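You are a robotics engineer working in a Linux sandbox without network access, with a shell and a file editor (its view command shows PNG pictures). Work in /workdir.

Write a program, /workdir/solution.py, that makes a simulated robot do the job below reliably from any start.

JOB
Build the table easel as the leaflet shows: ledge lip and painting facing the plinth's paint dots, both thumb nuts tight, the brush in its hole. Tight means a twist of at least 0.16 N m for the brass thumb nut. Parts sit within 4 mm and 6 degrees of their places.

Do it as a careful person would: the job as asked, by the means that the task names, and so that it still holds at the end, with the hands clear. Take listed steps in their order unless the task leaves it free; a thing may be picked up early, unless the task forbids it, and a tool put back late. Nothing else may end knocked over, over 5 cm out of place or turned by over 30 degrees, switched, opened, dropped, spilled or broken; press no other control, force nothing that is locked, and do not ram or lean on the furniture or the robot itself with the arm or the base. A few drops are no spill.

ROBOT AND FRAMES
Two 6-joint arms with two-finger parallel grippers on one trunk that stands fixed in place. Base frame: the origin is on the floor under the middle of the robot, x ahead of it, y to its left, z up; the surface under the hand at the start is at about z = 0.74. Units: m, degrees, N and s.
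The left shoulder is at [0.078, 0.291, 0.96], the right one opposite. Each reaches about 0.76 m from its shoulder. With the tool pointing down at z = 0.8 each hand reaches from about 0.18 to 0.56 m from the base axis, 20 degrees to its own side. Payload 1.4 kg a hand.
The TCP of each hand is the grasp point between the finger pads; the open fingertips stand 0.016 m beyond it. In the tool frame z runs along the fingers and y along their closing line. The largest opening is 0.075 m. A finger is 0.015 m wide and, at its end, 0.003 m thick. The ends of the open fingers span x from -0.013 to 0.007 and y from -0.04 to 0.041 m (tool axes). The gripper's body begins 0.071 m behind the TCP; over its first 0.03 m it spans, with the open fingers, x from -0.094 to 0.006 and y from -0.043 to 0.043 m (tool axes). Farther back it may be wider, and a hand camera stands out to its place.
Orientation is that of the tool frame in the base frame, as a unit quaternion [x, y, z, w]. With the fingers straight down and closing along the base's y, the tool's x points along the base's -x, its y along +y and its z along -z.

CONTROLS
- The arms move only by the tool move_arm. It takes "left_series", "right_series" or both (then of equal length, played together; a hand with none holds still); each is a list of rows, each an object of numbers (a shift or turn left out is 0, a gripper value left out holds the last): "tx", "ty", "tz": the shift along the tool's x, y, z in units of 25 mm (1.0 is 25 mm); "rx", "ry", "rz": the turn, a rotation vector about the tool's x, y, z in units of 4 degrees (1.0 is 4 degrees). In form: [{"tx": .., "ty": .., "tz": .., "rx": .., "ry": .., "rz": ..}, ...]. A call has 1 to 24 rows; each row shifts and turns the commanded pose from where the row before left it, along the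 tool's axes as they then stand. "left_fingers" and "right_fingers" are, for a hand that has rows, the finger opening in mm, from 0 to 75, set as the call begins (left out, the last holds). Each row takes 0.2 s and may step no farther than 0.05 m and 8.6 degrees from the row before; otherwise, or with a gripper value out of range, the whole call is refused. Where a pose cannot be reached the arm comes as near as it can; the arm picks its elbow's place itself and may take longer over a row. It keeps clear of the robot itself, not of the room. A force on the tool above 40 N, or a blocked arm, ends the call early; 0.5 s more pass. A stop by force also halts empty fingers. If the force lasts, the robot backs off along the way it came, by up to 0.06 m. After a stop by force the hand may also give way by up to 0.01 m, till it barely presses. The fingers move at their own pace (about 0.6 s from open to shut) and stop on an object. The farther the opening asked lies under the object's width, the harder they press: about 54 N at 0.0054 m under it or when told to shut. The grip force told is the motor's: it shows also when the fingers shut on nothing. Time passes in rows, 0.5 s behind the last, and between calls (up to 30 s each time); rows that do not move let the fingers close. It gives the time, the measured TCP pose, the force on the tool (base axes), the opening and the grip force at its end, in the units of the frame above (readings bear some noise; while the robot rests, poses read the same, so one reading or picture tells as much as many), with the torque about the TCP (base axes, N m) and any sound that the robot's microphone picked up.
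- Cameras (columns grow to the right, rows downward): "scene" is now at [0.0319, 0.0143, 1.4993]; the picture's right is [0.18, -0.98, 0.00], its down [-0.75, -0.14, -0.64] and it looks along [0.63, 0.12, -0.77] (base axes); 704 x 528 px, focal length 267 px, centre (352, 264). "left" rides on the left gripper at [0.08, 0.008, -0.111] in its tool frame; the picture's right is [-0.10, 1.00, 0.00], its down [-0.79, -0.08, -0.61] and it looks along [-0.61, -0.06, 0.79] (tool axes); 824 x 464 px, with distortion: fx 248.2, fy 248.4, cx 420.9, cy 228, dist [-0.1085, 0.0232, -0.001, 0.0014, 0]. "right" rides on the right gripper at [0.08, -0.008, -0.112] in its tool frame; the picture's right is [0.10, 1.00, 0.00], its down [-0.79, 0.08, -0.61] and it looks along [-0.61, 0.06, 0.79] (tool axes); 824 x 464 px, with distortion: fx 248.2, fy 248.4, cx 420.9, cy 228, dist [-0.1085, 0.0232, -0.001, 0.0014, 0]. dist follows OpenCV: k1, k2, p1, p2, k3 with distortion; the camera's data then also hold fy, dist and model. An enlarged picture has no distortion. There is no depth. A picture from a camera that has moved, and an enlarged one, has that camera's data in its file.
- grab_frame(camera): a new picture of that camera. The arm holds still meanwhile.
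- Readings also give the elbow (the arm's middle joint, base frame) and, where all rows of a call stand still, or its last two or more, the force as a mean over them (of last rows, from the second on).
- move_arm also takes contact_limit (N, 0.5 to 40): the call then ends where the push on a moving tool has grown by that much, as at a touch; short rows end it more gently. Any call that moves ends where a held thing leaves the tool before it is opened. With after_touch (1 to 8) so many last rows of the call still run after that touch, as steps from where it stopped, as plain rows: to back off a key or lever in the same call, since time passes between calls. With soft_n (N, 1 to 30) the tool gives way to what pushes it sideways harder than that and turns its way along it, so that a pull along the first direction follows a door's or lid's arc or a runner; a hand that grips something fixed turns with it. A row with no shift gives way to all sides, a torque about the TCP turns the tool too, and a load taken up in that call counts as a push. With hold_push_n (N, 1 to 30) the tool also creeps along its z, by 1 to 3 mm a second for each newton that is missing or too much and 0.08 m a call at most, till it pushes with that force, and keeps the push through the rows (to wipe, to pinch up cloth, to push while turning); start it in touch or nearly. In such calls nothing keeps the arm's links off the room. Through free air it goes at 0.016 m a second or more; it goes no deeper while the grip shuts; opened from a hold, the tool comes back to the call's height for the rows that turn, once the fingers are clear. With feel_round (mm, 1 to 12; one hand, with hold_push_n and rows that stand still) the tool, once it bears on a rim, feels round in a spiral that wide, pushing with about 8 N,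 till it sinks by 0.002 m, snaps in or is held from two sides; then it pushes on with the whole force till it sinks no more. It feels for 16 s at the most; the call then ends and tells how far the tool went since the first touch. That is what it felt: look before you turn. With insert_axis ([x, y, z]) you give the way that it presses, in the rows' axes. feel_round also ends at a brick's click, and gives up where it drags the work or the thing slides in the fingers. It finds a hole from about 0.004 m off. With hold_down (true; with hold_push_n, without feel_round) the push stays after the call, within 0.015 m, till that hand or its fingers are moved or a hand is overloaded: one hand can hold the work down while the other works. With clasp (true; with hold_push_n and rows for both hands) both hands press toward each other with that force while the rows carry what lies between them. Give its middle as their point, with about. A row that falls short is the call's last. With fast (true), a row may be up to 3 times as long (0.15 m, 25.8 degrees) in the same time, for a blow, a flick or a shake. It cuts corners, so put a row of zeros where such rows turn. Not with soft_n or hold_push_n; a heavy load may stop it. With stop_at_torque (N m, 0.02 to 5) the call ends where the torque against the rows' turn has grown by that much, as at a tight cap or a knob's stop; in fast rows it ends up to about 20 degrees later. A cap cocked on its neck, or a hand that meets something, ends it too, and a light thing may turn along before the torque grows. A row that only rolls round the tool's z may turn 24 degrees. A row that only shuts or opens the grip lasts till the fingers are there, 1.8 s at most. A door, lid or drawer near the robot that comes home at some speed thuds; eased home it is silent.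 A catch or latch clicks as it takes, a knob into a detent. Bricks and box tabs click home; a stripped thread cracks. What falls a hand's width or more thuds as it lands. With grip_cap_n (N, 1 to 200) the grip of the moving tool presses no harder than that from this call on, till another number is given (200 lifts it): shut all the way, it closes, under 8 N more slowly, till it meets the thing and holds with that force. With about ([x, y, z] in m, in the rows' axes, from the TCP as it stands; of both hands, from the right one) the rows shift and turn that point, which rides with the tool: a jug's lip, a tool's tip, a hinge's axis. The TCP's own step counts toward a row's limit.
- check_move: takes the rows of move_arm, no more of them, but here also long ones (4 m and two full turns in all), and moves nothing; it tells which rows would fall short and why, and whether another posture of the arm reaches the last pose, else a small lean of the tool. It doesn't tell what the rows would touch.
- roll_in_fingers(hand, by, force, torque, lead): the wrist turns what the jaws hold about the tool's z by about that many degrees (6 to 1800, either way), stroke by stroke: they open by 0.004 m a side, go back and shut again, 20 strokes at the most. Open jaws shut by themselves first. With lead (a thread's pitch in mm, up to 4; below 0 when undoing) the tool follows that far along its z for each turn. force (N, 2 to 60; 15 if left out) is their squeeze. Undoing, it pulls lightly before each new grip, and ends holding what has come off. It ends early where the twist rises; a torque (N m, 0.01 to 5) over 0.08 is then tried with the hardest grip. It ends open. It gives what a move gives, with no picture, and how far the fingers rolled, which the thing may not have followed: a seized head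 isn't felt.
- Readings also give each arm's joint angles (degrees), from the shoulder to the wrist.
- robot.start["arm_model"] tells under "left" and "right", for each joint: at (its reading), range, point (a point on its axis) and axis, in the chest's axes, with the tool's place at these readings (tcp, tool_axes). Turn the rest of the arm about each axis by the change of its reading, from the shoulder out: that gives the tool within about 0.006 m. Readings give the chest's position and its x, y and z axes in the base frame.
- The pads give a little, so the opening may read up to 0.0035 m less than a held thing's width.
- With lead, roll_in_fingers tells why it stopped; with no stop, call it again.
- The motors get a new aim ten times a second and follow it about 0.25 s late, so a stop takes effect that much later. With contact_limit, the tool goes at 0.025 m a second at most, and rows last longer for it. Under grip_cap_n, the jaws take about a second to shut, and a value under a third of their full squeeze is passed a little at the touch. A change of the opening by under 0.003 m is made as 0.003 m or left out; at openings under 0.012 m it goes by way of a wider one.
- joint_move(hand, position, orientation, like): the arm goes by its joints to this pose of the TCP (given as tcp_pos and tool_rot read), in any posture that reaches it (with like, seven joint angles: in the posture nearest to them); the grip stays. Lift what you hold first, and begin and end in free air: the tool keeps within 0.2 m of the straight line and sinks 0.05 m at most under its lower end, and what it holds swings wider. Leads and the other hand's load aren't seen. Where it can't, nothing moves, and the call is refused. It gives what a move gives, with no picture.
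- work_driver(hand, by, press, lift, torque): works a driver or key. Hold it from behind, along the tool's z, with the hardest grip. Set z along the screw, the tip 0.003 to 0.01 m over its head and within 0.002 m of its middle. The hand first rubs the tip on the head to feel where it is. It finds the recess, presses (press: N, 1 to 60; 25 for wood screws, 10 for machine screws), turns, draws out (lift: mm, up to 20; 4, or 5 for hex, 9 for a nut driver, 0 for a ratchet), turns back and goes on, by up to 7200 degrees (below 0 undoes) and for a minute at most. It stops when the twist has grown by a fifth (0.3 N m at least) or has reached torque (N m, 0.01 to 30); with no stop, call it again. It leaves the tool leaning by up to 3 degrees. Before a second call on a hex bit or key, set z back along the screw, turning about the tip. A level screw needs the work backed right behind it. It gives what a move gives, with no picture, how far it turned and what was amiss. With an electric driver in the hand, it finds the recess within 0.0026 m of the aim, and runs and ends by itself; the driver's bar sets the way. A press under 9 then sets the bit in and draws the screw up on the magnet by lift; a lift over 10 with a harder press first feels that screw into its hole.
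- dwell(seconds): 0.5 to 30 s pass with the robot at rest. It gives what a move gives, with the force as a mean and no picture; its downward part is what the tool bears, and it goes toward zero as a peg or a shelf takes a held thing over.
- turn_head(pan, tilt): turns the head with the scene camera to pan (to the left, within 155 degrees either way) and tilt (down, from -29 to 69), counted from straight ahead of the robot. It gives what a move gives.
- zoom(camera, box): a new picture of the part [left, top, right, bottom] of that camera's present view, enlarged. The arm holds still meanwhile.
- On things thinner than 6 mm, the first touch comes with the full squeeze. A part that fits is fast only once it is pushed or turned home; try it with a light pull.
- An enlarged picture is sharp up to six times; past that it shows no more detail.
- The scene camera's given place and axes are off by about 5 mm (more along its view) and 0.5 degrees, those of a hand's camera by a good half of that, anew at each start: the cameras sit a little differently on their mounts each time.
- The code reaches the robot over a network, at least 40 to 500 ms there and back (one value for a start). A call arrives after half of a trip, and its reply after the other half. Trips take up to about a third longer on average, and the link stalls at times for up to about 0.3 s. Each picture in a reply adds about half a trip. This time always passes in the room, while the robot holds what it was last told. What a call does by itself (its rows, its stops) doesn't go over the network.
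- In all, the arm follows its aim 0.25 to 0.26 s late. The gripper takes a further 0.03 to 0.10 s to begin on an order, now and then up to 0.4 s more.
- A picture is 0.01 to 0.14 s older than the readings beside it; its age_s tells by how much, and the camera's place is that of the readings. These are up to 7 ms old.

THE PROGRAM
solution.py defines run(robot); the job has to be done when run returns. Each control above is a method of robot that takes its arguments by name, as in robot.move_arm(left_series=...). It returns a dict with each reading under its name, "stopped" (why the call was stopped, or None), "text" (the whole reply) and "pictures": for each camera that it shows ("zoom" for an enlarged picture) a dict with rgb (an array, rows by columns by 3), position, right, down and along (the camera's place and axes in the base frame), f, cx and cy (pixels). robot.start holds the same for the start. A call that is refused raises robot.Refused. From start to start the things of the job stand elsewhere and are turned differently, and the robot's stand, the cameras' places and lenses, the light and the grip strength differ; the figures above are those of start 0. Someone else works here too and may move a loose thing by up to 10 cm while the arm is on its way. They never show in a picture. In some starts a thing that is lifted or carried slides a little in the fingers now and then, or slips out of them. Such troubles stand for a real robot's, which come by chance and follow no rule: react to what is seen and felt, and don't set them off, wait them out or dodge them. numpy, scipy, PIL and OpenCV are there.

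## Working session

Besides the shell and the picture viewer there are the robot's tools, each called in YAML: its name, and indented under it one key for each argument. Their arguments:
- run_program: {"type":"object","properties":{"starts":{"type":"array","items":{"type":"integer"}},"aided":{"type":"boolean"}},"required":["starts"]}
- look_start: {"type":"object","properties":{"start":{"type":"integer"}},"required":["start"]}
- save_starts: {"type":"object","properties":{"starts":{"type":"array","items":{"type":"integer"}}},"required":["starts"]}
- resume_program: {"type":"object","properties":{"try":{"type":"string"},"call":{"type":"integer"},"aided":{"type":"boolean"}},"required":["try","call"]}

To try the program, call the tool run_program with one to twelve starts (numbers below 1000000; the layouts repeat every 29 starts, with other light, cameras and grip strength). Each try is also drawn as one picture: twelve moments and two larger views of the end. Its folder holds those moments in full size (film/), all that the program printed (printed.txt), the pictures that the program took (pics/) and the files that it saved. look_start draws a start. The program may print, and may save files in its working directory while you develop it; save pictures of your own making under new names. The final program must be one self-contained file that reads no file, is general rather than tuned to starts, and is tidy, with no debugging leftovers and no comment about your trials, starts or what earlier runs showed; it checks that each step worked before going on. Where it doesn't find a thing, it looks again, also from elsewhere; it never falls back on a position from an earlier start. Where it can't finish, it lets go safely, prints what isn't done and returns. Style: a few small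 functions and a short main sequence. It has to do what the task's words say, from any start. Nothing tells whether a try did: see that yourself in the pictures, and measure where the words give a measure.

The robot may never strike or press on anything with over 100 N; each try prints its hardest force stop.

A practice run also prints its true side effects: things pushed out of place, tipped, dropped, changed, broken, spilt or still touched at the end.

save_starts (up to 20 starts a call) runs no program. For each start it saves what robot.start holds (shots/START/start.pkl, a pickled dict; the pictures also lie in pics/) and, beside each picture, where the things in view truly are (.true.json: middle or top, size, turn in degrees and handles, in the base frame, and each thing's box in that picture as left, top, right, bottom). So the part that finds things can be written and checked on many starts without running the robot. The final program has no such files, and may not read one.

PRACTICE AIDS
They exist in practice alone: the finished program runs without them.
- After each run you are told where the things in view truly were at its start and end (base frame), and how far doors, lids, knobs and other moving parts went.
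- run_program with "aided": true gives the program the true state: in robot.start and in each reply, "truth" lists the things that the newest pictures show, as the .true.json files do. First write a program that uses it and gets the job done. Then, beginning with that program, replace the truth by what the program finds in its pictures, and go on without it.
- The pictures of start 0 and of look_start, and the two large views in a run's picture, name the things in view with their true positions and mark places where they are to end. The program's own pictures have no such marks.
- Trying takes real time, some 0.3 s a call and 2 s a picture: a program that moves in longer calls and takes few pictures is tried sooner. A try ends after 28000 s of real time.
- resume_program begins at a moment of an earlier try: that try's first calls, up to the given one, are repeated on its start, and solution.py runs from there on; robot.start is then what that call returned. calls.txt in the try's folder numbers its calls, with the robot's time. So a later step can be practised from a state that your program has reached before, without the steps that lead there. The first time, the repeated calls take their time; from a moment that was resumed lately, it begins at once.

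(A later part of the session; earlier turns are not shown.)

```bash
cd /workdir; cat src/i_fit.py src/j_job.py src/z_debug.py
```

```text
# ---------------------------------------------------------------- fitting a part

WAGGLE = np.array([0.3, 0.3, 0, 0.2, 0.2, 0.2])  # how a fitted part may move in its play


class Fitter(Handler):
    def targets(self, kind, seat):
        """The fitted things that a part goes into or over."""
        below = {'upright': 'plinth', 'brush': 'plinth', 'canvas': 'ledge'}.get(kind, 'upright')
        return [t for t in self.things if t.kind == below
                and (t is self.plinth or t.seat is not None and abs(t.seat[1, 3] - seat[1, 3]) < 100)]

    def goal(self, kind, seat):
        """The seat in the base frame, moved to where the things that take the part are seen to stand."""
        ends = [(t, end) for t in self.targets(kind, seat) if t.parent
                for end in ([[0, POST_Y, 8], [0, -POST_Y, 8]] if t.kind == 'ledge' else [[0, 0, 92]])]
        if ends:
            meant, found = np.array([apply(np.array([t.seat, t.own()]), np.array([end]))[:, 0] for t, end in ends]).swapaxes(0, 1)
            span = found[0] - found[-1]
            seat = shift(*(found - meant).mean(0)[:2]) @ seat @ turn('z', -np.degrees(np.arctan(span[0] / (span[1] or 1))))
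        return self.plinth.pose() @ seat

    def off(self, thing, seat):
        """How far the thing's foot lies off where it would be on its seat."""
        return ((thing.pose() - self.goal(thing.kind, seat)) @ shift(z=thing.shape.low[2]))[:3, 3]

    def inspect(self, thing, seat):
        """Looks at the thing and at what takes it, with every camera that has it in view. Counts the sightings."""
        foot = apply(thing.pose(), thing.shape.points[thing.shape.points[:, 2] < thing.shape.low[2] + 50])
        around, views = np.vstack([foot + [0, 0, -25], foot + [30, 30, 0], foot - [30, 30, 0]]), []
        for camera in [arm.camera for arm in sorted(self.arms, key=lambda arm: arm.held is None)] + [self.head]:
            lens, T = self.lenses[camera.kind], inv(camera.pose()) @ thing.pose()
            if sight_test(lens, camera, thing.shape, self.screens(thing))(T, thing.shape.points).mean() > 0.15:
                whole = [apply(thing.pose(), thing.shape.points)] * (thing.parent is camera.parent)
                views.append(self.look(camera, points=np.vstack([around] + whole)))
        for target in self.targets(thing.kind, seat):
            target.loosen(0.3 * NUDGED if target is self.plinth else WAGGLE)
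            for view in views:
                self.observe(target, view)
        if thing.seat is not None:
            return sum([self.observe(thing, view) for view in views])
        for size in (0.06, 1):
            thing.loosen(size * SLID)
            sightings = sum([self.observe(thing, view) for view in views])
            if sightings >= min(len(views), 2):
                break
        return sightings

    def aim(self, arm, seat, height):
        """Brings the held part to rest at a height above its seat."""
        thing = arm.held
        tool = shift(z=height) @ self.goal(thing.kind, seat) @ inv(thing.own())
        if norm((tool - arm.pose())[:3, 3]) > 5:
            arm.line(tool, 8)
        arm.settle(tool, tip=thing.own() @ shift(z=thing.shape.low[2]))

    def carry(self, arm, seat, lowest):
        """Brings the held part over its seat, and the other hand's camera beside it."""
        thing, fitting = arm.held, FITTINGS[arm.held.kind]
        above, low = (shift(z=z) @ self.goal(thing.kind, seat) @ inv(thing.own()) for z in (fitting.depth + 15, lowest))
        self.go(arm, arm.joints(above))
        self.check_grip(arm)
        foot = apply(thing.pose(), some(thing.shape.points[thing.shape.points[:, 2] < thing.shape.low[2] + 3], 8))
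        self.watch(self.other(arm), np.vstack([foot - [0, 0, 5], foot - [0, 0, 12]]), arm.camera.pose()[:3, 3],
                   arm.bodies(arm.joints(low)) * (fitting.depth > 40))

    def press(self, arm, seat, height, force=0, sway=0):
        """Lowers the held part toward a height above its seat, pushing and circling. Gives the height it is at."""
        thing, now = arm.held, self.off(arm.held, seat)[2]
        part = np.linspace(0, 1, 13 if sway else int(abs(now - height) / 3) + 3)[1:]
        x, y = sway * abs(np.sin(np.pi * part)) ** 0.5 * [np.cos(4 * np.pi * part), np.sin(4 * np.pi * part)]
        poses = shift(x, y, now + part * (height - now)) @ self.goal(thing.kind, seat)
        arm.trace(arm.joints(poses @ inv(thing.own())), (0, 0, -force), thing.own() @ shift(z=thing.shape.low[2]))
        return self.off(thing, seat)[2]

    def enter(self, arm, seat, mouth):
        """Gets the held part past a rim."""
        thing, inside = arm.held, max(mouth - 5, 2.5)
        for attempt in range(6):
            for _ in range(3):
                self.aim(arm, seat, mouth + 4)
                self.inspect(thing, seat)
                if norm(self.off(thing, seat)[:2]) < 1:
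                    break
            if self.press(arm, seat, mouth - 8) > inside:
                self.press(arm, seat, mouth - 8, 1, 2.5 + attempt / 2)
            self.inspect(thing, seat)
            if self.off(thing, seat)[2] < inside:
                return
        raise Trouble(f'the {thing.kind} does not go in')

    def lower(self, arm, seat, height):
        """Slides the held part down to a height above its seat, shaking it where it binds."""
        now, stalls = self.off(arm.held, seat)[2], 0
        while now > height + 2 + stalls:
            aim = max(now - (8 if stalls else 15), height - 2)
            before, now = now, self.press(arm, seat, aim, 2 * stalls, 2 * (stalls > 0))
            stalls = stalls + 1 if now > before - 4 else 0
            if stalls > 3:
                raise Trouble(f'the {arm.held.kind} binds')

    def confirm(self, arm, thing):
        """Makes sure that the thing is on its seat."""
        for again in range(3):
            if again:
                self.park(self.other(arm))
                self.watch(arm, apply(thing.pose(), some(thing.shape.points, 16)))
                thing.loosen([1, 1, 1, 1, 1, 1])
            if self.inspect(thing, thing.seat):
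                return
        thing.lose()
        raise Trouble(f'the {thing.kind} is not on its seat')

    def insert(self, arm, seat):
        """Puts the held part on its seat; where the grasp does not allow that, sets it down for a new one."""
        thing, fitting = arm.held, FITTINGS[arm.held.kind]
        cost, turned, lowest = (values[0] for values in place_costs(
            arm, thing.kind, self.plinth.pose() @ seat, inv(thing.own())[None], self.bodies(thing, *self.arms), -2))
        if np.isinf(cost):
            return self.set_down(arm, seat)
        seat = seat @ turned
        self.carry(arm, seat, lowest)
        self.inspect(thing, seat)
        try:
            for mouth in fitting.mouths:
                if mouth < fitting.mouths[0]:
                    self.lower(arm, seat, mouth + 4)
                self.enter(arm, seat, mouth)
            self.lower(arm, seat, lowest)
        except Trouble:
            if self.holds(arm):
                arm.line(shift(z=fitting.depth + 12 - self.off(thing, seat)[2]) @ arm.pose(), 5)
                raise
        self.release(arm).put(self.goal(thing.kind, seat), [0.5, 0.5, 1, 0.7, 0.7, 1], self.plinth).seat = seat
        self.withdraw(arm)
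        self.confirm(arm, thing)


# ---------------------------------------------------------------- the steps of the job

TIGHT = 0.3  # N m beyond the friction of a free nut
NUT_HEIGHT = 178.0


class Builder(Fitter):
    fast = ()  # the nuts that are tight

    def clear_lane(self):
        """Moves parts away that lie where the plinth is to be drawn."""
        T = self.plinth.pose()
        lane = shift(np.linspace(WORK_X - T[0, 3] - 12, 0, 4)) @ T
        hook = T @ shift(45)
        for thing in [t for t in self.parts if t.known and t.seat is None]:
            ahead = (inv(T) @ thing.pose())[0, 3] < 60
            blocking = clearance([(self.plinth.shape, lane if ahead else hook[None])], [(thing.shape, thing.pose())])
            if blocking.min() < 2 and (ahead or abs(thing.pose()[1, 3] - T[1, 3]) < 70):
                self.set_down(self.pick(thing), keep_free=[(self.plinth.shape, P) for P in [*lane, hook]])

    def draw_plinth(self):
        """Hooks the open fingertips behind the plinth and draws it near."""
        def hook(x):
            edge = shift(x, self.plinth.pose()[1, 3], TABLE + 26) @ shift(70)
            return edge @ pointing(0, tilts) @ shift(-7, 0, 16 / np.cos(np.radians(tilts)) - 16)

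        self.mind_plinth()
        if self.plinth.pose()[0, 3] < WORK_X + 18:
            return
        self.clear_lane()
        tilts = np.arange(5.0, 55, 5)
        start, end = hook(self.plinth.pose()[0, 3] + 12), hook(WORK_X)
        fixed = self.bodies(self.plinth, *self.arms)
        costs = np.array([strain(arm, [shift(z=45) @ start, start, end], 75, fixed) + tilts / 15 for arm in self.arms])
        side, best = np.unravel_index(costs.argmin(), costs.shape)
        if np.isinf(costs.min()):
            raise Trouble('the plinth is out of reach')
        arm = self.arms[side]
        self.park(self.other(arm))
        arm.fingers(75)
        self.go(arm, arm.joints(shift(z=45) @ start[best]))
        if not self.see(self.plinth, arm.camera):
            raise Trouble('the plinth was not where it had been')
        arm.line(hook(self.plinth.pose()[0, 3] + 12)[best], 8)
        before = arm.pose()
        arm.trace(arm.joints(between(before, end[best], 20)), np.outer(np.minimum(np.arange(20) / 4, 1), [-8, 0, -5]))
        self.plinth.put(shift(arm.pose()[0, 3] - before[0, 3] + 12) @ self.plinth.pose(), [8, 8, 0, 0, 0, 5])
        arm.line(shift(15) @ arm.pose())
        arm.line(shift(z=45) @ arm.pose())
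        self.see(self.plinth, arm.camera)
        self.park(arm)
        self.mind_plinth()
        if self.plinth.pose()[0, 3] > WORK_X + 18:
            raise Trouble('the plinth did not come near enough')

    def next_part(self, kind):
        """The part and the seat to go on with, paired so that the other seat can be served too."""
        parts = [t for t in self.parts if t.kind == kind]
        loose = [t if t.known else self.locate(t) for t in parts if t.seat is None]
        seats = [seat for seat in FITTINGS[kind].seats
                 if not any(t.seat is not None and abs(t.seat[1, 3] - seat[1, 3]) < 1 for t in parts)]
        if len(loose) == 1:
            return loose[0], seats[0]
        costs = np.array([[min(self.choose(t, seat)[0], 30) for seat in seats] for t in loose])
        pairs = [(0, 0), (1, 1)] if np.trace(costs) < np.trace(costs[::-1]) else [(0, 1), (1, 0)]
        part, seat = min(pairs, key=lambda pair: costs[pair])
        return loose[part], seats[seat]

    def fit(self, kind, count=1):
        """Fits parts of this kind till so many are on their seats."""
        for _ in range(4):
            if sum(t.kind == kind and t.seat is not None for t in self.parts) >= count:
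                return
            thing, seat = self.next_part(kind)
            arm = self.pick(thing, seat)
            self.mind_plinth()
            self.insert(arm, seat)
        raise Trouble(f'no grasp brings the {kind} to its seat')

    def plan_strokes(self, centre):
        """The arm, the tilt and the widest run of falling headings at which a hand can turn a nut."""
        plans, headings = [], np.arange(270, -271, -7.5)
        for arm, tilt in itertools.product(self.arms, (13, 18, 8)):
            tools = centre @ pointing(headings, tilt) @ shift(z=-11)
            usable = np.isfinite(strain(arm, [shift(z=-7) @ tools, shift(z=12) @ tools], 42, [])).tolist()
            runs = [list(run) for ok, run in itertools.groupby(range(len(headings)), usable.__getitem__) if ok]
            if runs:
                run = max(runs, key=len)
                run = run[max(0, len(run) - 23) // 2:][:23]
                plans.append((len(run) - abs(tilt - 13) / 2, arm, tilt, headings[run]))
        if not plans or max(plan[0] for plan in plans) < 4:
            raise Trouble('the nut is out of reach')
        return max(plans, key=lambda plan: plan[0])[1:]

    def stroke(self, arm, grip, headings, readings):
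        """Turns the gripped nut, by small steps once it resists. Notes the torques, and tells whether it is tight."""
        heading = headings[0]
        while heading > headings[-1] + 1:
            free = np.median(readings)
            if min(readings[-2:]) > free + TIGHT:
                return True
            aim = headings[-1] if max(readings[-2:]) < free + 0.09 else heading - 3
            path = np.linspace(heading, aim, int((heading - aim) / 7.6) + 3)[1:]
            arm.trace(arm.joints(grip(path)), (0, 0, -1), **{'stop_at_torque': 0.15} if heading - aim > 3 else {})
            stopped = arm.reply['stopped']
            heading = path[abs(arm.joints(grip(path)) - arm.q).max(1).argmin()] if stopped else aim
            readings.append(free + 0.15 if stopped else arm.torque())
        return False

    def tighten(self, nut):
        """Screws the nut down, half a turn at a time, till it is tight."""
        def grip(heading):
            return shift(z=sunk) @ centre @ pointing(heading, tilt) @ shift(z=-11)

        self.mind_plinth()
        centre, sunk = shift(*nut.pose()[:3, 3]) @ shift(z=2.5), 0
        arm, tilt, headings = self.plan_strokes(centre)
        self.park(self.other(arm))
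        arm.fingers(44)
        self.go(arm, arm.joints(shift(z=12) @ grip(headings[0])[0]))
        self.see(nut, arm.camera)
        centre = shift(*(nut.pose() + self.plinth.pose() @ nut.seat)[:2, 3] / 2, centre[2, 3])
        arm.line(grip(headings[0])[0], 4)
        readings, tight, floor = [0.06] * 40, False, self.plinth.pose()[2, 3] + NUT_HEIGHT + 2.5 - centre[2, 3]
        for _ in range(int(3600 / np.ptp(headings))):
            arm.settle(grip(headings[0])[0], 2.5, [1, 1, 1])
            arm.fingers(0)
            if not arm.grips(GRASPS['nut'].width):
                raise Trouble('the nut was not gripped')
            tight = self.stroke(arm, grip, headings, readings)
            arm.relax()
            arm.fingers(44)
            if tight:
                break
            sunk = max(sunk - np.ptp(headings) / 360, min(floor, 0))
            arm.trace(arm.joints(grip(headings[::-1])))
        nut.seat = shift(*nut.seat[:2, 3], NUT_HEIGHT)
        nut.put(shift(z=floor - 2.5) @ centre, [2, 2, 1, 1, 1, 0], self.plinth)
        self.withdraw(arm)
        self.confirm(arm, nut)
        if not tight:
            raise Trouble('the nut does not become tight')

    def fasten(self, count):
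        """Puts the next nut on its stud and tightens it."""
        self.fit('nut', count)
        self.tighten(next(t for t in self.parts if t.kind == 'nut' and t.seat is not None and t not in self.fast))
        self.fast = [t for t in self.parts if t.kind == 'nut' and t.seat is not None]

    def attempt(self, step, *arguments, tries=7):
        for again in range(tries):
            try:
                if again:
                    self.recover()
                return step(*arguments)
            except (Trouble, self.robot.Refused) as trouble:
                problem = trouble
        raise Trouble(problem)

    def clear_away(self):
        self.park(*self.arms)


def run(robot):
    job = Builder(robot)
    steps = [('finding the parts', job.survey),
             ('calibrating the left arm', job.calibrate, job.arms[0]),
             ('calibrating the right arm', job.calibrate, job.arms[1]),
             ('drawing the plinth near', job.draw_plinth),
             ('first upright', job.fit, 'upright'), ('second upright', job.fit, 'upright', 2),
             ('first spacer', job.fit, 'spacer'), ('second spacer', job.fit, 'spacer', 2),
             ('ledge', job.fit, 'ledge'), ('canvas', job.fit, 'canvas'),
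             ('clamp bar', job.fit, 'clamp bar'), ('top rail', job.fit, 'rail'),
             ('first nut', job.fasten, 1), ('second nut', job.fasten, 2),
             ('brush', job.fit, 'brush'), ('moving the hands away', job.clear_away)]
    for number, (name, *step) in enumerate(steps):
        try:
            job.attempt(*step)
        except Trouble as trouble:
            print(f'Stopped: {trouble}. Not done:', ', '.join(step[0] for step in steps[number:]))
            with contextlib.suppress(Trouble):
                job.attempt(job.recover, tries=2)
                job.attempt(job.clear_away, tries=2)
            return
    print('The easel is built.')

# ======== DEBUG ========
import pickle, time, os, sys, traceback
np.set_printoptions(precision=1, suppress=True, linewidth=200, formatter={'float_kind': lambda v: '%.1f' % v})
LOG = open('log.txt', 'w', buffering=1); ST = dict(calls=0, t=0, pics=0, truth=None, n=0)
def log(*a): print('[%d %.0fs]' % (ST['calls'], ST['t']), *a, file=LOG)
class Spy:
    def __init__(s, r): s.r = r; s.start = r.start; s.Refused = r.Refused
    def __getattr__(s, n):
        def f(**k):
            out = getattr(s.r, n)(**k); ST['calls'] += 1; ST['t'] = out.get('time_s', ST['t'])
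            if out.get('pictures'): ST['pic'] = list(out['pictures'].values())[0]; ST['truth'] = out.get('truth')
            odd = {a: b for a, b in out.items() if not a.startswith(('left_', 'right_', 'chest', 'head', 'left joints', 'right joints')) and a not in ('text', 'time_s', 'pictures', 'truth', 'stopped') and n == 'move_arm'}
            if odd or out.get('stopped'): log('   REPLY', n, out.get('stopped'), odd)
            return out
        return f
_vi = View.__init__
def _v(self, picture, camera):
    _vi(self, picture, camera); self.im = picture['rgb'].copy(); ST['pics'] += 1; self.no = ST['pics']; self.pic = picture
View.__init__ = _v
_sg = sighting
def sighting(view, thing, T, cov, bodies):
    out = _sg(view, thing, T, cov, bodies); ST.setdefault('sg', []).append((out, view, T, bodies)); return out
def _draw(view, thing, T, bodies, col):
    e = thing.shape.edges[showing(thing.shape.edges, T)]; e = e[sight_test(view, view.camera, thing.shape, bodies)(T, e[:, 0])]
    for x, y in view.pixels(apply(T, e[:, 0])): cv2.circle(view.im, (int(x * 16), int(y * 16)), 12, col, -1, cv2.LINE_AA, 4)
    cv2.imwrite('v%03d.jpg' % view.no, view.im[..., ::-1])
def _data(view, thing, out, bodies):
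    here = inv(view.camera.pose())
    with open('fits.pkl', 'ab') as f: pickle.dump((view.no, thing.kind, view.camera.kind, out, {k: v for k, v in view.pic.items() if k != 'rgb'}, view.camera.parent.q if view.camera.parent else None, thing.parent is not None and thing.parent is view.camera.parent, view.camera.pose(), thing.pose()), f)
_ob = Bench.observe
def _o(self, thing, view, *a, **k):
    ST['sg'] = []; before = thing.pose(); ok = _ob(self, thing, view, *a, **k)
    out, _, T, bodies = max(ST['sg'], key=lambda s: s[0][0]); d = untwist(inv(T) @ out[1])
    d = np.r_[before[:3, :3] @ d[:3], before[:3, :3] @ d[3:]]
    log('  obs', thing.kind, view.camera.kind, 'v%d' % view.no, 'OK' if ok else 'FAIL', '%.2f' % out[0], d, '->', thing.pose()[:3, 3])
    if not ok: _draw(view, thing, T, bodies, (0, 255, 255))
    _draw(view, thing, out[1], bodies, (255, 0, 255) if ok else (255, 0, 0)); _data(view, thing, out, bodies); return ok
Bench.observe = _o
_se = search
def search(thing, views, centre, reach, bodies, *a, **k):
    ST['sg'] = []; sc = _se(thing, views, centre, reach, bodies, *a, **k)
    log('  search', thing.kind, views[0].camera.kind, 'v%d' % views[0].no, '%.2f' % sc, untwist(thing.pose()) if thing.known else None)
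    if thing.known:
        for v in views: _draw(v, thing, inv(v.camera.pose()) @ thing.pose(), bodies, (255, 0, 255))
    return sc
_st = Arm.settle
def _s(self, T, *a, **k):
    c = ST['calls']; r = _st(self, T, *a, **k); log('  settle', ST['calls'] - c, (self.pose() - T)[:3, 3], untwist(inv(T) @ self.pose())[3:], 'droop', self.droop); return r
Arm.settle = _s
_pr = Builder.press
def _p(self, arm, seat, *a, **k):
    r = _pr(self, arm, seat, *a, **k); t = arm.held
    log('  press', np.array(a[:3]), k, '->', self.off(t, seat), untwist(inv(self.goal(t.kind, seat)) @ t.pose())[3:], arm.reply[arm.name + '_ft_force']); return r
Builder.press = _p
_in = Builder.inspect
def _i(self, t, seat):
    r = _in(self, t, seat); log('  inspect', t.kind, r, self.off(t, seat), untwist(inv(self.goal(t.kind, seat)) @ t.pose())[3:]); return r
Builder.inspect = _i
def _wrap(cls, name, before=None, after=None):
    f = getattr(cls, name)
    def g(self, *a, **k):
        if before: before(self, *a, **k)
        r = f(self, *a, **k)
        if after: after(self, r, *a, **k)
        return r
    setattr(cls, name, g)
_wrap(Builder, 'choose', after=lambda s, r, t, seat=None, T=None: T is None and log('  choose', t.kind, t.pose()[:3, 3], None if seat is None else seat[1, 3], '%.1f' % r[0], r[1].name, 'tilt %d skew %d' % (180 - lean(GRASPS[t.kind].held[r[2]]), GRASPS[t.kind].skew[r[2]])))
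_wrap(Builder, 'pick', after=lambda s, r, t, *a, **k: log('PICKED', t.kind, r.name, 'w %.1f' % r.width(), untwist(inv(t.own()))[:3]))
_wrap(Builder, 'set_down', lambda s, a, *b, **k: ST.update(sd=a.held), lambda s, r, *a, **k: log('SETDOWN', ST['sd'].kind, untwist(ST['sd'].pose())))
_wrap(Builder, 'confirm', after=lambda s, r, a, t: log('SEATED', t.kind, t.own()[:3, 3], untwist(inv(t.seat) @ t.own())))
_wrap(Builder, 'plan_strokes', after=lambda s, r, c: log('STROKES', r[0].name, r[1], r[2][[0, -1]]))
_wrap(Builder, 'stroke', lambda s, a, g, h, rd: ST.update(n=len(rd), e=(a.pose() - g(h[0])[0])[:3, 3]), lambda s, r, a, g, h, rd: log('  stroke', r, ST['e'], (a.pose() - g(h[0])[0])[:3, 3], ' '.join('%.2f' % v for v in rd[ST['n']:])))
_wrap(Builder, 'calibrate', after=lambda s, r, a: log('CAL', a.name, belief.x[a.slots][:15], s.plinth.pose()[:3, 3]))
_wrap(Builder, 'draw_plinth', after=lambda s, r: log('PLINTH', untwist(s.plinth.pose())))
_at = Builder.attempt
def _a(self, step, *a, **k):
    ST['step'] = ST.get('step', -1) + 1
    if ST['step'] < ST.get('skip', 0): return
    if ST['step'] > ST.get('last', 99): return
    if ST['step']: save(self, 's%d' % ST['step'])
    log('STEP', ST['step'], step.__name__, [x for x in a if not isinstance(x, Arm)], 'cpu %d' % time.process_time())
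    return _at(self, step, *a, **k)
Builder.attempt = _a
def _ti(self, *a):
    Exception.__init__(self, *a); log('TROUBLE', *a, [f.name for f in traceback.extract_stack()[-7:-1] if f.name not in ('g', '_a')]); ST.setdefault('troubles', []).append(str(a[0])[:50])
Trouble.__init__ = _ti
def main(robot, state=None, last=99):
    global Builder
    robot = Spy(robot); ST['last'] = last
    if state:
        b = restore(Builder, robot, state); ST['skip'] = int(state.split('/s')[-1].split('.')[0]); Builder = lambda robot: b
    try: _run(robot)
    except Exception: log(traceback.format_exc()); print('EXC')
    log('END cpu %d' % time.process_time()); print(len(ST.get('troubles', [])), 'troubles')
_run = run
def save(bench, name):
    th = lambda t: None if t is None else t.name if isinstance(t, Arm) else bench.things.index(t)
    S = dict(x=belief.x, P=belief.P, things=[(t.kind, t.slots, t.base, th(t.parent), {k: v for k, v in vars(t).items() if k not in ('kind', 'slots', 'base', 'parent', 'shape')}) for t in bench.things], head=(bench.head.slots, bench.head.base), lenses={k: vars(v) for k, v in bench.lenses.items()},
             arms=[{**{k: v for k, v in vars(a).items() if k not in ('robot', 'camera', 'held')}, 'cam': (a.camera.slots, a.camera.base), 'held': th(a.held)} for a in bench.arms], calls=ST['calls'],
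             extra={k: v for k, v in vars(bench).items() if isinstance(v, (np.ndarray, float, int))}, fast=[th(t) for t in bench.fast])
    pickle.dump(S, open(name + '.state', 'wb')); log('SAVED', name) if name[0] != 's' else 0
def restore(cls, robot, path):
    S = pickle.load(open(path, 'rb')); b = cls.__new__(cls); b.robot = robot; belief.x, belief.P = S['x'], S['P']; ST['calls'] = S['calls']; vars(b).update(S['extra'])
    def mk(kind, slots, base, parent=None):
        t = Thing.__new__(Thing); t.kind, t.shape, t.slots, t.base, t.parent = kind, SHAPES.get(kind), slots, base, parent; t.seat = None; return t
    b.things = [mk(*t[:3]) for t in S['things']]; b.head = mk('scene', *S['head']); b.arms = []; b.lenses = {}
    for k, v in S['lenses'].items(): b.lenses[k] = Lens.__new__(Lens); vars(b.lenses[k]).update(v)
    for d in S['arms']:
        a = Arm.__new__(Arm); vars(a).update(d); a.robot = robot; a.camera = mk(a.name, *d['cam'], a); a.held = None if d['held'] is None else b.things[d['held']]; b.arms.append(a)
    for t, d in zip(b.things, S['things']): t.parent = None if d[3] is None else b.arms[d[3] == 'right'] if isinstance(d[3], str) else b.things[d[3]]; vars(t).update(d[4])
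    b.plinth, b.parts = b.things[0], b.things[2:2 + len(PARTS)]
    b.room = next(t for t in b.things if t.kind == 'room'); b.fast = [b.things[i] for i in S['fast']]
    return b
```

```bash
cd /workdir; ls dev runs | head -120; cat dev/c7.py; cat dev/c8.py; cat dev/mock.py; cat dev/lg dev/build.sh dev/ed.py dev/m.py; nproc
```

```text
dev:
armx.py
b4.pkl
build.sh
c1.py
c2.py
c3.py
c4.py
c5.py
c6.py
c7.py
c8.py
c9.py
cal.pkl
cal2.pkl
dims.py
e1.py
e2.py
e3.py
e4.py
e5.py
ed.py
exp1.py
exp2.py
exp3.py
exp4.py
kin.py
lg
m.py
mock.py
off.py
p1.py
p2.py
t.py
t2.py
t3.py
util.py
v1.py
v2.py
v3.py
v4.py
v5.py
v6.py
v7.py
v8.py
vis0.py
z.py

runs:
001_start0
003_start0
004_start0
005_start1
005_start4
005_start6
006_start0
007_start11
007_start13
007_start14
007_start15
007_start18
007_start19
007_start2
007_start3
007_start5
007_start6
007_start7
007_start8
008_start0
008_start15
008_start6
009_start0
009_start15
009_start6
010_start0
011_start0
012_start0
013_start15
014_start15
015_start15
016_start15
017_start15
018_start15
019_start15
020_start15
021_start15
022_start15
023_start15
024_start15
025_start15
026_start15
027_start15
028_start15
029_start0
029_start1
029_start10
029_start11
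029_start12
029_start13
029_start3
029_start4
029_start5
029_start6
029_start8
029_start9
030_start4
031_start4
import c3
from c3 import *
def lin(side,q,s):
    T=frames(side,q)[-1];return (joint_angles(side,shift(*(s*1e-3))@T)-q+180)%360*1e3-180e3
def jac(side,q):
    F=frames(side,q[...,None,:]+np.eye(7,6,-1)*1e-3)[-1]
    dp=(F[...,1:,:3,3]-F[...,:1,:3,3])/1e-3;dr=Rotation.from_matrix((F[...,1:,:3,:3]@np.swapaxes(F[...,:1,:3,:3],-1,-2)).reshape(-1,3,3)).as_rotvec().reshape(dp.shape)/1e-3
    return np.swapaxes(np.concatenate([dp/1000,dr],-1),-1,-2)/np.radians(1)
def dls(side,q,s,lam,w=1):
    J=jac(side,q)*np.array([1,1,1,w,w,w])[:,None];Jt=np.swapaxes(J,-1,-2)
    return np.degrees(Jt@np.linalg.solve(J@Jt+lam**2*np.eye(6),np.r_[s/1000,0,0,0][:,None]))[...,0]
def mk(lam,q0=None,w=1):
    def model(d,e,q):
        s=e[:3]
        if q0 is not None: s=s-(jac(d['side'],np.array(q0,float))@np.radians(e[6:12]*[0,0,0,1,1,1]))[:3]*1000
        qq=q+e[6:12]+weight_on_joints(q)*e[[12,12,13,14,14,14]]+dls(d['side'],q,s,lam,w)
        return d['sh']@twist(np.r_[e[21:24] if len(e)>21 else np.zeros(3),e[3:6]])@frames(d['side'],qq)[-1]@d['mount']@twist(e[15:21])
    return model
d4=dict([d for d in D if d['s']==4 and d['name']=='left'][0])
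B=pickle.load(open('b4.pkl','rb'));last={}
for tag,q,best in B: last[tag]=(q,best)
last[8]=[(q,b) for t,q,b in B if t==8][1]
d4.update(q=np.array([v[0] for v in last.values()]),seen=np.array([v[1][0] for v in last.values()]),noise=np.array([v[1][1]+spread([.4]*3+[.08]*3) for v in last.values()]))
if __name__=='__main__':
  for lam in (0.001,0.005,0.01,0.02,0.03):
    c3.model=m=mk(lam);o=solve(d4,[20]*3+[.5]*3+[.4,.4,.4,3,2,2]+[.7]*3+[3]*3+[.25]*3);print(lam,o[1:],o[0])
    if lam==0.001:
      for q,S in zip(d4['q'],d4['seen']):
        A=m(d4,o[0],q)@inv(d4['mount']);Bt=d4['P']@inv(S)@inv(d4['mount']);print(q.round(),(Bt-A)[:3,3],Rotation.from_matrix(Bt[:3,:3]@A[:3,:3].T).as_rotvec(degrees=True))
  c3.model=c3.__dict__['model'];E=[d for d in D if (d['s'],d['name']) not in ((4,'left'),(8,'right'))]
  for lam in (0.001,0.01,0.02):
    c3.model=mk(lam,[0,15,95,70,90,0]);o=[solve(d,[2]*3+[.5]*3+[.4,.4,.4,3,2,2]+[.7]*3+[3]*3+[.25]*3) for d in E]
    print(lam,sum(v[2] for v in o),np.mean([v[1] for v in o]),'\n mean',np.mean([v[0] for v in o],0),'\n std',np.std([v[0] for v in o],0))
from c7 import *
E=[d for d in D if (d['s'],d['name']) not in ((4,'left'),(8,'right'))]+[d4]
c3.model=mk(0.018);o=np.array([solve(d,[20]*3+[.5]*3+[.15,.15,.15,4,2,2]+[.5]*3+[3]*3+[.25]*3)[0] for d in E])
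S=np.array([d['side'] for d in E])
for d,v in zip(E,o): print(d['s'],d['name'][0],v[:3],v[9:12],v[3:6],v[12:15],v[15:18])
Y=o[:,:3].copy();Y[:,1]*=S
X=np.c_[o[:,9:12],np.ones(len(o))];c=np.linalg.lstsq(X,Y,rcond=None)[0];print(c,(Y-X@c).std(0))
print(-(jac(1,np.array([0,15,95,70,90,0.]))[:3,3:]*1000*np.radians(1)).T)
for s in (1,-1): print(s,o[S==s].mean(0),'\n',o[S==s].std(0))
from p1 import *
import off,traceback
class Mock:
    class Refused(Exception): pass
    def __init__(s,S): s.start=S;s.t=0;s.w={'left':75,'right':75};s.turned=0
    def move_arm(s,**k):
        name='left' if 'left_series' in k else 'right';arm=s.job.arms[name=='right'];T=arm.aim;rows=k[name+'_series'];assert 0<len(rows)<=24
        y0=yaw(T@turn('y',180))
        for r in rows: T=T@twist(np.array([r.get(a,0) for a in ('tx','ty','tz','rx','ry','rz')])*([25]*3+[4]*3))
        s.t+=.2*len(rows)+.9;q=joint_angles(arm.side,T);q=q-LAG*np.tanh((q-arm.q)/2)*0;T=arm.shoulder@T
        f=k.get(name+'_fingers')
        if f==0:
            t=min([t for t in s.job.parts if t.known],key=lambda t:t.shape.distance(apply(inv(t.pose()),(T@shift(z=8))[None,:3,3]))[0]);f=GRASPS[t.kind].width
        if f is not None: s.w[name]=f
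        if s.w[name]==28 and not arm.held: s.turned+=(y0-yaw(T@turn('y',180))+90)%360-90
        return {'stopped':None,name+'_joint angles':list(np.insert(q,2,0)),name+'_tcp_pos':T[:3,3]/1000,name+'_tool_rot':Rotation.from_matrix(T[:3,:3]).as_quat(),name+'_width':s.w[name]/1000,name+'_grip_force':0,name+'_moment':[0,0,.06+max(0,s.turned-600)*.0075]}
off.LAG[:]=0;off.STIFFNESS[:]=1e9
class B(Builder):
    def look(s,*a,**k): return None
    def observe(s,*a,**k): return True
    def calibrate(s,a): pass
    def locate(s,t):
        if not hasattr(t,'real'): t.real=shift(450,s.plinth.pose()[1,3]-170,750)
        s.out('?'+t.kind);return t.put(t.real,np.zeros(6))
    def survey(s):
        s.park(*s.arms)
        for k,T in s.W:
            t=next((t for t in [s.plinth,s.room]+s.parts if t.kind==k and not t.known),None) or Thing(k)
            if k!='deck': t.put(T,np.zeros(6));t.real=T
            if t not in s.things and k!='deck': s.things.append(t)
    def out(s,x): s.line+=' '+x
    def pick(s,t,seat=None):
        c,a,g=s.choose(t,seat);s.out('%s:%s%.1f'%(t.kind[:2],a.name[0].upper(),c));return super().pick(t,seat)
    def set_down(s,a,*b,**k):
        t=a.held;super().set_down(a,*b,**k);t.real=t.pose();s.out('down(%d,%d)'%tuple(t.pose()[:2,3]))
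    def watch(s,*a,**k):
        r=super().watch(*a,**k)
        if not r: s.out('NOWATCH')
        return r
    def plan_strokes(s,c):
        r=super().plan_strokes(c);s.robot.turned=0;s.out('[%s %d %d]'%(r[0].name[0],r[1],np.ptp(r[2])));return r
    def attempt(s,step,*a,tries=7):
        def st(*a):
            try: return step(*a)
            except Trouble as e: s.out('<%s>'%e);raise
        return super().attempt(st,*a,tries=4)
for n in map(int,sys.argv[1:]):
    S,W=layout(n);belief.__init__();r=Mock(S);t0=time.process_time()
    def mk(robot):
        j=r.job=B(robot);j.W=W;j.line='';return j
    off.Builder=mk
    try: off.run(r)
    except Exception: traceback.print_exc()
    print(n,[T for k,T in W if k=='plinth'][0][:2,3],r.job.line,'| %ds cpu %d'%(r.t,time.process_time()-t0),flush=True)
#!/bin/bash
# compact log: lg RUN [pattern to drop]
f=$(ls -d /workdir/runs/$1* | head -1)/log.txt; grep -v "obs.* OK \|${2:-zzzz}" $f | cut -c1-170
#!/bin/bash
cd /workdir/src; cat [a-y]_*.py z_debug.py ${1:+../dev/$1} > ../solution.py; python3 -m py_compile ../solution.py && wc -l ../solution.py
def sub(f,a,b,n=1):
    f='/workdir/src/'+f;s=open(f).read(); assert a in s,(f,a); open(f,'w').write(s.replace(a,b,n))
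def span(f,a,b,new):
    f='/workdir/src/'+f;s=open(f).read();i=s.index(a);j=s.index(b,i) if b else len(s);open(f,'w').write(s[:i]+new+s[j:])
# usage: m.py run cols scale items...   item: N (overlay), fN (film frame), pNAME
from util import *
run=glob.glob('/workdir/runs/'+sys.argv[1]+'*')[0] if '_' not in sys.argv[1] else '/workdir/runs/'+sys.argv[1];ims=[]
for a in sys.argv[4:]:
    f=sorted(glob.glob(run+'/film/*'))[int(a[1:])] if a[0]=='f' else glob.glob(run+'/pics/'+a[1:]+'*.png')[0] if a[0]=='p' else run+'/v%03d.jpg'%int(a) if a.isdigit() else run+'/'+a
    ims.append(Image.open(f).convert('RGB'))
mont(ims,int(sys.argv[2]),scale=float(sys.argv[3]))
2
```

```bash
cd /workdir; grep STEP runs/029_start3/log.txt | cut -c1-80 | tr '\n' ';'; echo; for s in 0 11 3 5 10 12; do echo == $s; grep settle runs/029_start$s/log.txt | awk 'NR%6==0' | head -9 | cut -c1-140; done; ls runs/029_start0 | grep -v "^v" | tr '\n' ' '; sed -n 463,470p runs/029_start0/calls.txt | cut -c1-400
```

```text
[0 0s] STEP 0 survey [] cpu 1;[8 6s] STEP 1 g [] cpu 9;[29 54s] STEP 2 g [] cpu 12;[49 87s] STEP 3 g [] cpu 15;[80 146s] STEP 4 fit ['upright'] cpu 17;[143 232s] STEP 5 fit ['upright', 2] cpu 22;[212 331s] STEP 6 fit ['spacer'] cpu 26;[264 406s] STEP 7 fit ['spacer', 2] cpu 32;[325 494s] STEP 8 fit ['ledge'] cpu 35;[378 569s] STEP 9 fit ['canvas'] cpu 40;[469 705s] STEP 10 fit ['clamp bar'] cpu 47;[551 818s] STEP 11 fit ['rail'] cpu 53;[625 909s] STEP 12 fasten [1] cpu 59;[825 1292s] STEP 13 fasten [2] cpu 67;[1089 1764s] STEP 14 fit ['brush'] cpu 75;[1197 1907s] STEP 15 clear_away [] cpu 82;
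== 0
[124 214s]   settle 1 [0.2 -0.7 -0.0] [0.0 -0.0 0.0] droop [0.1 0.1 -0.5 -0.1 -0.1 0.1]
[202 331s]   settle 3 [0.5 0.3 0.5] [-0.0 0.0 -0.1] droop [0.2 -0.1 -0.1 0.2 -0.0 0.1]
[316 505s]   settle 4 [-2.1 -1.1 -3.5] [0.1 -0.3 -0.0] droop [0.2 0.6 -0.8 0.8 0.4 0.1]
[368 589s]   settle 4 [-2.0 1.2 -2.3] [0.4 0.1 -0.0] droop [0.0 0.6 -0.8 0.8 0.0 0.2]
[414 657s]   settle 4 [-1.9 1.1 -1.8] [0.0 -0.0 0.0] droop [0.3 0.8 -0.8 0.8 0.2 0.6]
[513 828s]   settle 4 [3.2 -1.7 16.2] [2.9 1.2 0.5] droop [0.4 0.8 0.6 0.7 0.5 0.8]
[560 898s]   settle 2 [-0.1 -0.8 0.3] [-0.1 0.2 0.4] droop [0.5 0.6 -0.8 -0.0 -0.1 0.8]
[604 961s]   settle 4 [-2.4 0.4 -1.1] [-0.4 -0.1 0.2] droop [0.5 0.6 -0.8 0.2 -0.3 0.8]
[664 1058s]   settle 4 [-3.0 0.1 1.2] [-0.1 -0.0 0.2] droop [-0.1 0.8 -0.8 0.8 -0.2 0.6]
== 11
[117 207s]   settle 0 [-1.7 -0.2 1.0] [0.2 0.2 0.3] droop [0.1 -0.0 -0.2 0.3 0.0 0.1]
[188 329s]   settle 1 [-0.6 -0.2 1.1] [-0.1 -0.0 -0.1] droop [-0.1 0.1 -0.3 0.2 -0.0 -0.2]
[280 489s]   settle 0 [-0.3 0.1 -1.8] [-0.4 -0.1 0.0] droop [0.0 0.3 -0.7 0.6 0.0 -0.1]
[350 601s]   settle 1 [-0.1 -0.4 -0.9] [-0.1 -0.3 0.1] droop [-0.1 -0.2 -0.5 0.5 -0.1 -0.4]
[409 679s]   settle 0 [-0.6 0.2 -0.6] [-0.2 0.1 0.0] droop [-0.3 -0.2 -0.7 0.7 -0.5 -0.5]
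[478 778s]   settle 4 [-0.5 0.4 -3.0] [-0.1 0.0 -0.0] droop [0.0 -0.0 -0.8 0.8 -0.0 -0.1]
[529 848s]   settle 4 [-0.6 -0.4 -4.9] [-0.1 0.1 0.1] droop [-0.0 0.3 -0.8 0.8 0.3 -0.1]
[601 955s]   settle 4 [-1.8 -2.8 -4.9] [0.2 0.3 -0.2] droop [0.2 0.8 -0.8 0.8 -0.3 0.2]
[657 1035s]   settle 4 [-2.9 -4.1 -4.5] [0.2 0.5 -0.1] droop [0.4 0.8 -0.8 0.8 0.1 0.4]
== 3
[119 206s]   settle 1 [0.3 -0.0 -0.4] [0.1 0.0 0.0] droop [0.1 -0.4 -0.4 0.3 0.2 -0.1]
[178 292s]   settle 2 [-0.2 -0.4 -1.6] [-0.1 -0.2 -0.0] droop [-0.0 -0.0 -0.8 0.5 0.4 0.1]
[238 375s]   settle 2 [0.3 0.2 -0.4] [0.2 -0.2 -0.0] droop [-0.2 0.2 -0.4 0.2 -0.2 -0.2]
[333 512s]   settle 1 [-0.3 -0.7 1.3] [-0.4 -0.2 0.0] droop [-0.3 0.4 -0.6 0.3 -0.2 -0.3]
[419 644s]   settle 4 [-2.5 -2.6 -3.4] [-0.4 0.4 0.1] droop [0.5 0.7 -0.8 0.8 0.1 0.6]
[479 724s]   settle 3 [1.0 0.8 -0.6] [-0.3 -0.1 0.0] droop [0.1 0.2 -0.6 0.5 0.0 0.2]
[558 831s]   settle 0 [0.5 0.2 0.5] [-0.2 0.3 0.4] droop [0.1 -0.1 -0.3 0.1 0.1 -0.1]
[610 896s]   settle 4 [-1.7 2.0 -2.6] [0.5 0.4 -0.3] droop [0.0 0.2 -0.8 0.5 0.2 0.2]
[687 996s]   settle 1 [0.4 -0.2 -0.8] [0.1 -0.2 -0.0] droop [-0.6 0.7 -0.0 -0.4 -0.8 -0.2]
== 5
[126 239s]   settle 4 [0.3 -0.1 -0.6] [0.2 0.3 -0.3] droop [-0.1 -0.2 0.1 -0.5 0.3 -0.0]
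[178 322s]   settle 1 [-0.3 -0.0 0.3] [-0.1 0.0 -0.1] droop [-0.2 -0.2 0.3 -0.1 -0.4 -0.2]
[279 508s]   settle 4 [0.3 -0.2 0.3] [0.1 0.1 0.0] droop [0.1 -0.3 -0.3 -0.0 0.0 0.3]
[362 653s]   settle 4 [0.4 -1.2 -6.7] [-0.4 0.6 0.1] droop [-0.3 -0.7 0.7 -0.5 0.3 -0.5]
[423 738s]   settle 1 [0.6 0.4 1.1] [-0.1 -0.1 0.1] droop [-0.1 -0.4 0.2 -0.1 -0.0 0.1]
[491 829s]   settle 2 [-0.5 0.0 0.2] [0.1 0.1 0.0] droop [-0.1 -0.6 0.3 -0.1 0.0 0.2]
[550 911s]   settle 1 [0.3 -0.3 0.6] [-0.0 -0.1 0.1] droop [-0.0 -0.8 0.7 -0.5 -0.1 0.0]
[581 951s]   settle 3 [-0.3 -0.1 2.1] [-0.0 -0.1 0.0] droop [-0.1 -0.7 0.4 -0.3 -0.0 -0.1]
[617 1002s]   settle 4 [1.5 -1.6 2.1] [-0.1 -0.2 0.2] droop [-0.1 -0.8 0.8 -0.8 0.1 0.2]
== 10
[128 241s]   settle 4 [-0.2 -0.4 -2.9] [-0.1 0.0 0.1] droop [-0.1 -0.1 -0.2 -0.2 0.1 0.0]
[187 338s]   settle 2 [0.8 -0.0 -0.3] [0.1 -0.1 -0.1] droop [0.1 -0.1 -0.4 0.4 -0.1 -0.1]
[282 493s]   settle 2 [-0.4 0.6 -0.6] [0.2 0.1 -0.1] droop [-0.1 -0.5 -0.2 0.5 0.0 -0.1]
[366 628s]   settle 3 [-0.5 -0.4 0.5] [-0.1 0.1 -0.1] droop [-0.3 -0.5 0.2 0.1 0.0 -0.5]
[438 737s]   settle 2 [0.4 0.4 -1.0] [-0.1 0.0 -0.0] droop [-0.1 -0.4 -0.3 0.6 0.0 0.0]
[508 842s]   settle 0 [-0.8 1.7 0.6] [0.0 0.2 -0.1] droop [-0.1 -0.4 -0.3 0.6 0.0 0.0]
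[544 949s]   settle 1 [0.9 -0.1 0.7] [-0.1 -0.1 0.1] droop [0.1 -0.6 -0.0 0.5 -0.1 0.2]
[580 1057s]   settle 1 [-0.4 0.0 -0.3] [-0.0 0.2 0.1] droop [0.3 -0.8 0.2 0.4 0.0 0.3]
[642 1198s]   settle 3 [0.7 -0.3 -1.8] [0.1 0.4 0.1] droop [0.1 -0.7 0.5 -0.6 0.2 -0.2]
== 12
[125 248s]   settle 1 [-0.1 0.2 1.2] [-0.1 -0.1 0.1] droop [-0.1 0.3 -0.7 0.5 0.1 0.1]
[208 410s]   settle 1 [1.6 0.0 0.4] [-0.0 -0.0 -0.1] droop [0.0 -0.1 -0.1 0.1 -0.0 -0.0]
[279 531s]   settle 4 [-0.1 -0.4 -2.1] [0.1 -0.0 -0.1] droop [-0.2 -0.6 -0.2 -0.0 0.1 -0.1]
[365 672s]   settle 0 [0.2 -0.3 0.9] [-0.2 -0.3 -0.0] droop [-0.3 0.1 -0.4 0.1 -0.0 -0.2]
[443 794s]   settle 3 [-1.0 -0.1 -0.1] [-0.2 0.1 -0.2] droop [-0.1 0.2 0.1 -0.2 -0.2 -0.0]
[502 922s]   settle 1 [0.2 -0.5 1.5] [0.4 0.1 0.1] droop [-0.2 -0.1 -0.3 0.2 0.2 -0.0]
[544 1035s]   settle 1 [1.7 -1.0 -0.7] [-0.0 -0.1 0.0] droop [-0.2 -0.8 0.8 -0.3 -0.0 -0.1]
[631 1231s]   settle 4 [-0.6 -0.6 -0.8] [-0.2 -0.3 -0.0] droop [-0.1 0.0 -0.6 0.3 0.4 -0.1]
[675 1323s]   settle 0 [0.5 0.8 0.7] [0.0 -0.2 0.0] droop [-0.1 0.1 -0.6 0.3 0.3 -0.1]
calls.txt film film.png fits.pkl log.txt pics printed.txt s1.state s10.state s11.state s12.state s2.state s3.state s4.state s5.state s6.state s7.state s8.state s9.state solution.py 463 730.5 s move_arm
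464 732.5 s move_arm
465 734.6 s move_arm
466 736.6 s move_arm
467 736.8 s zoom
468 737.0 s zoom
469 737.3 s zoom
470 739.5 s move_arm
```

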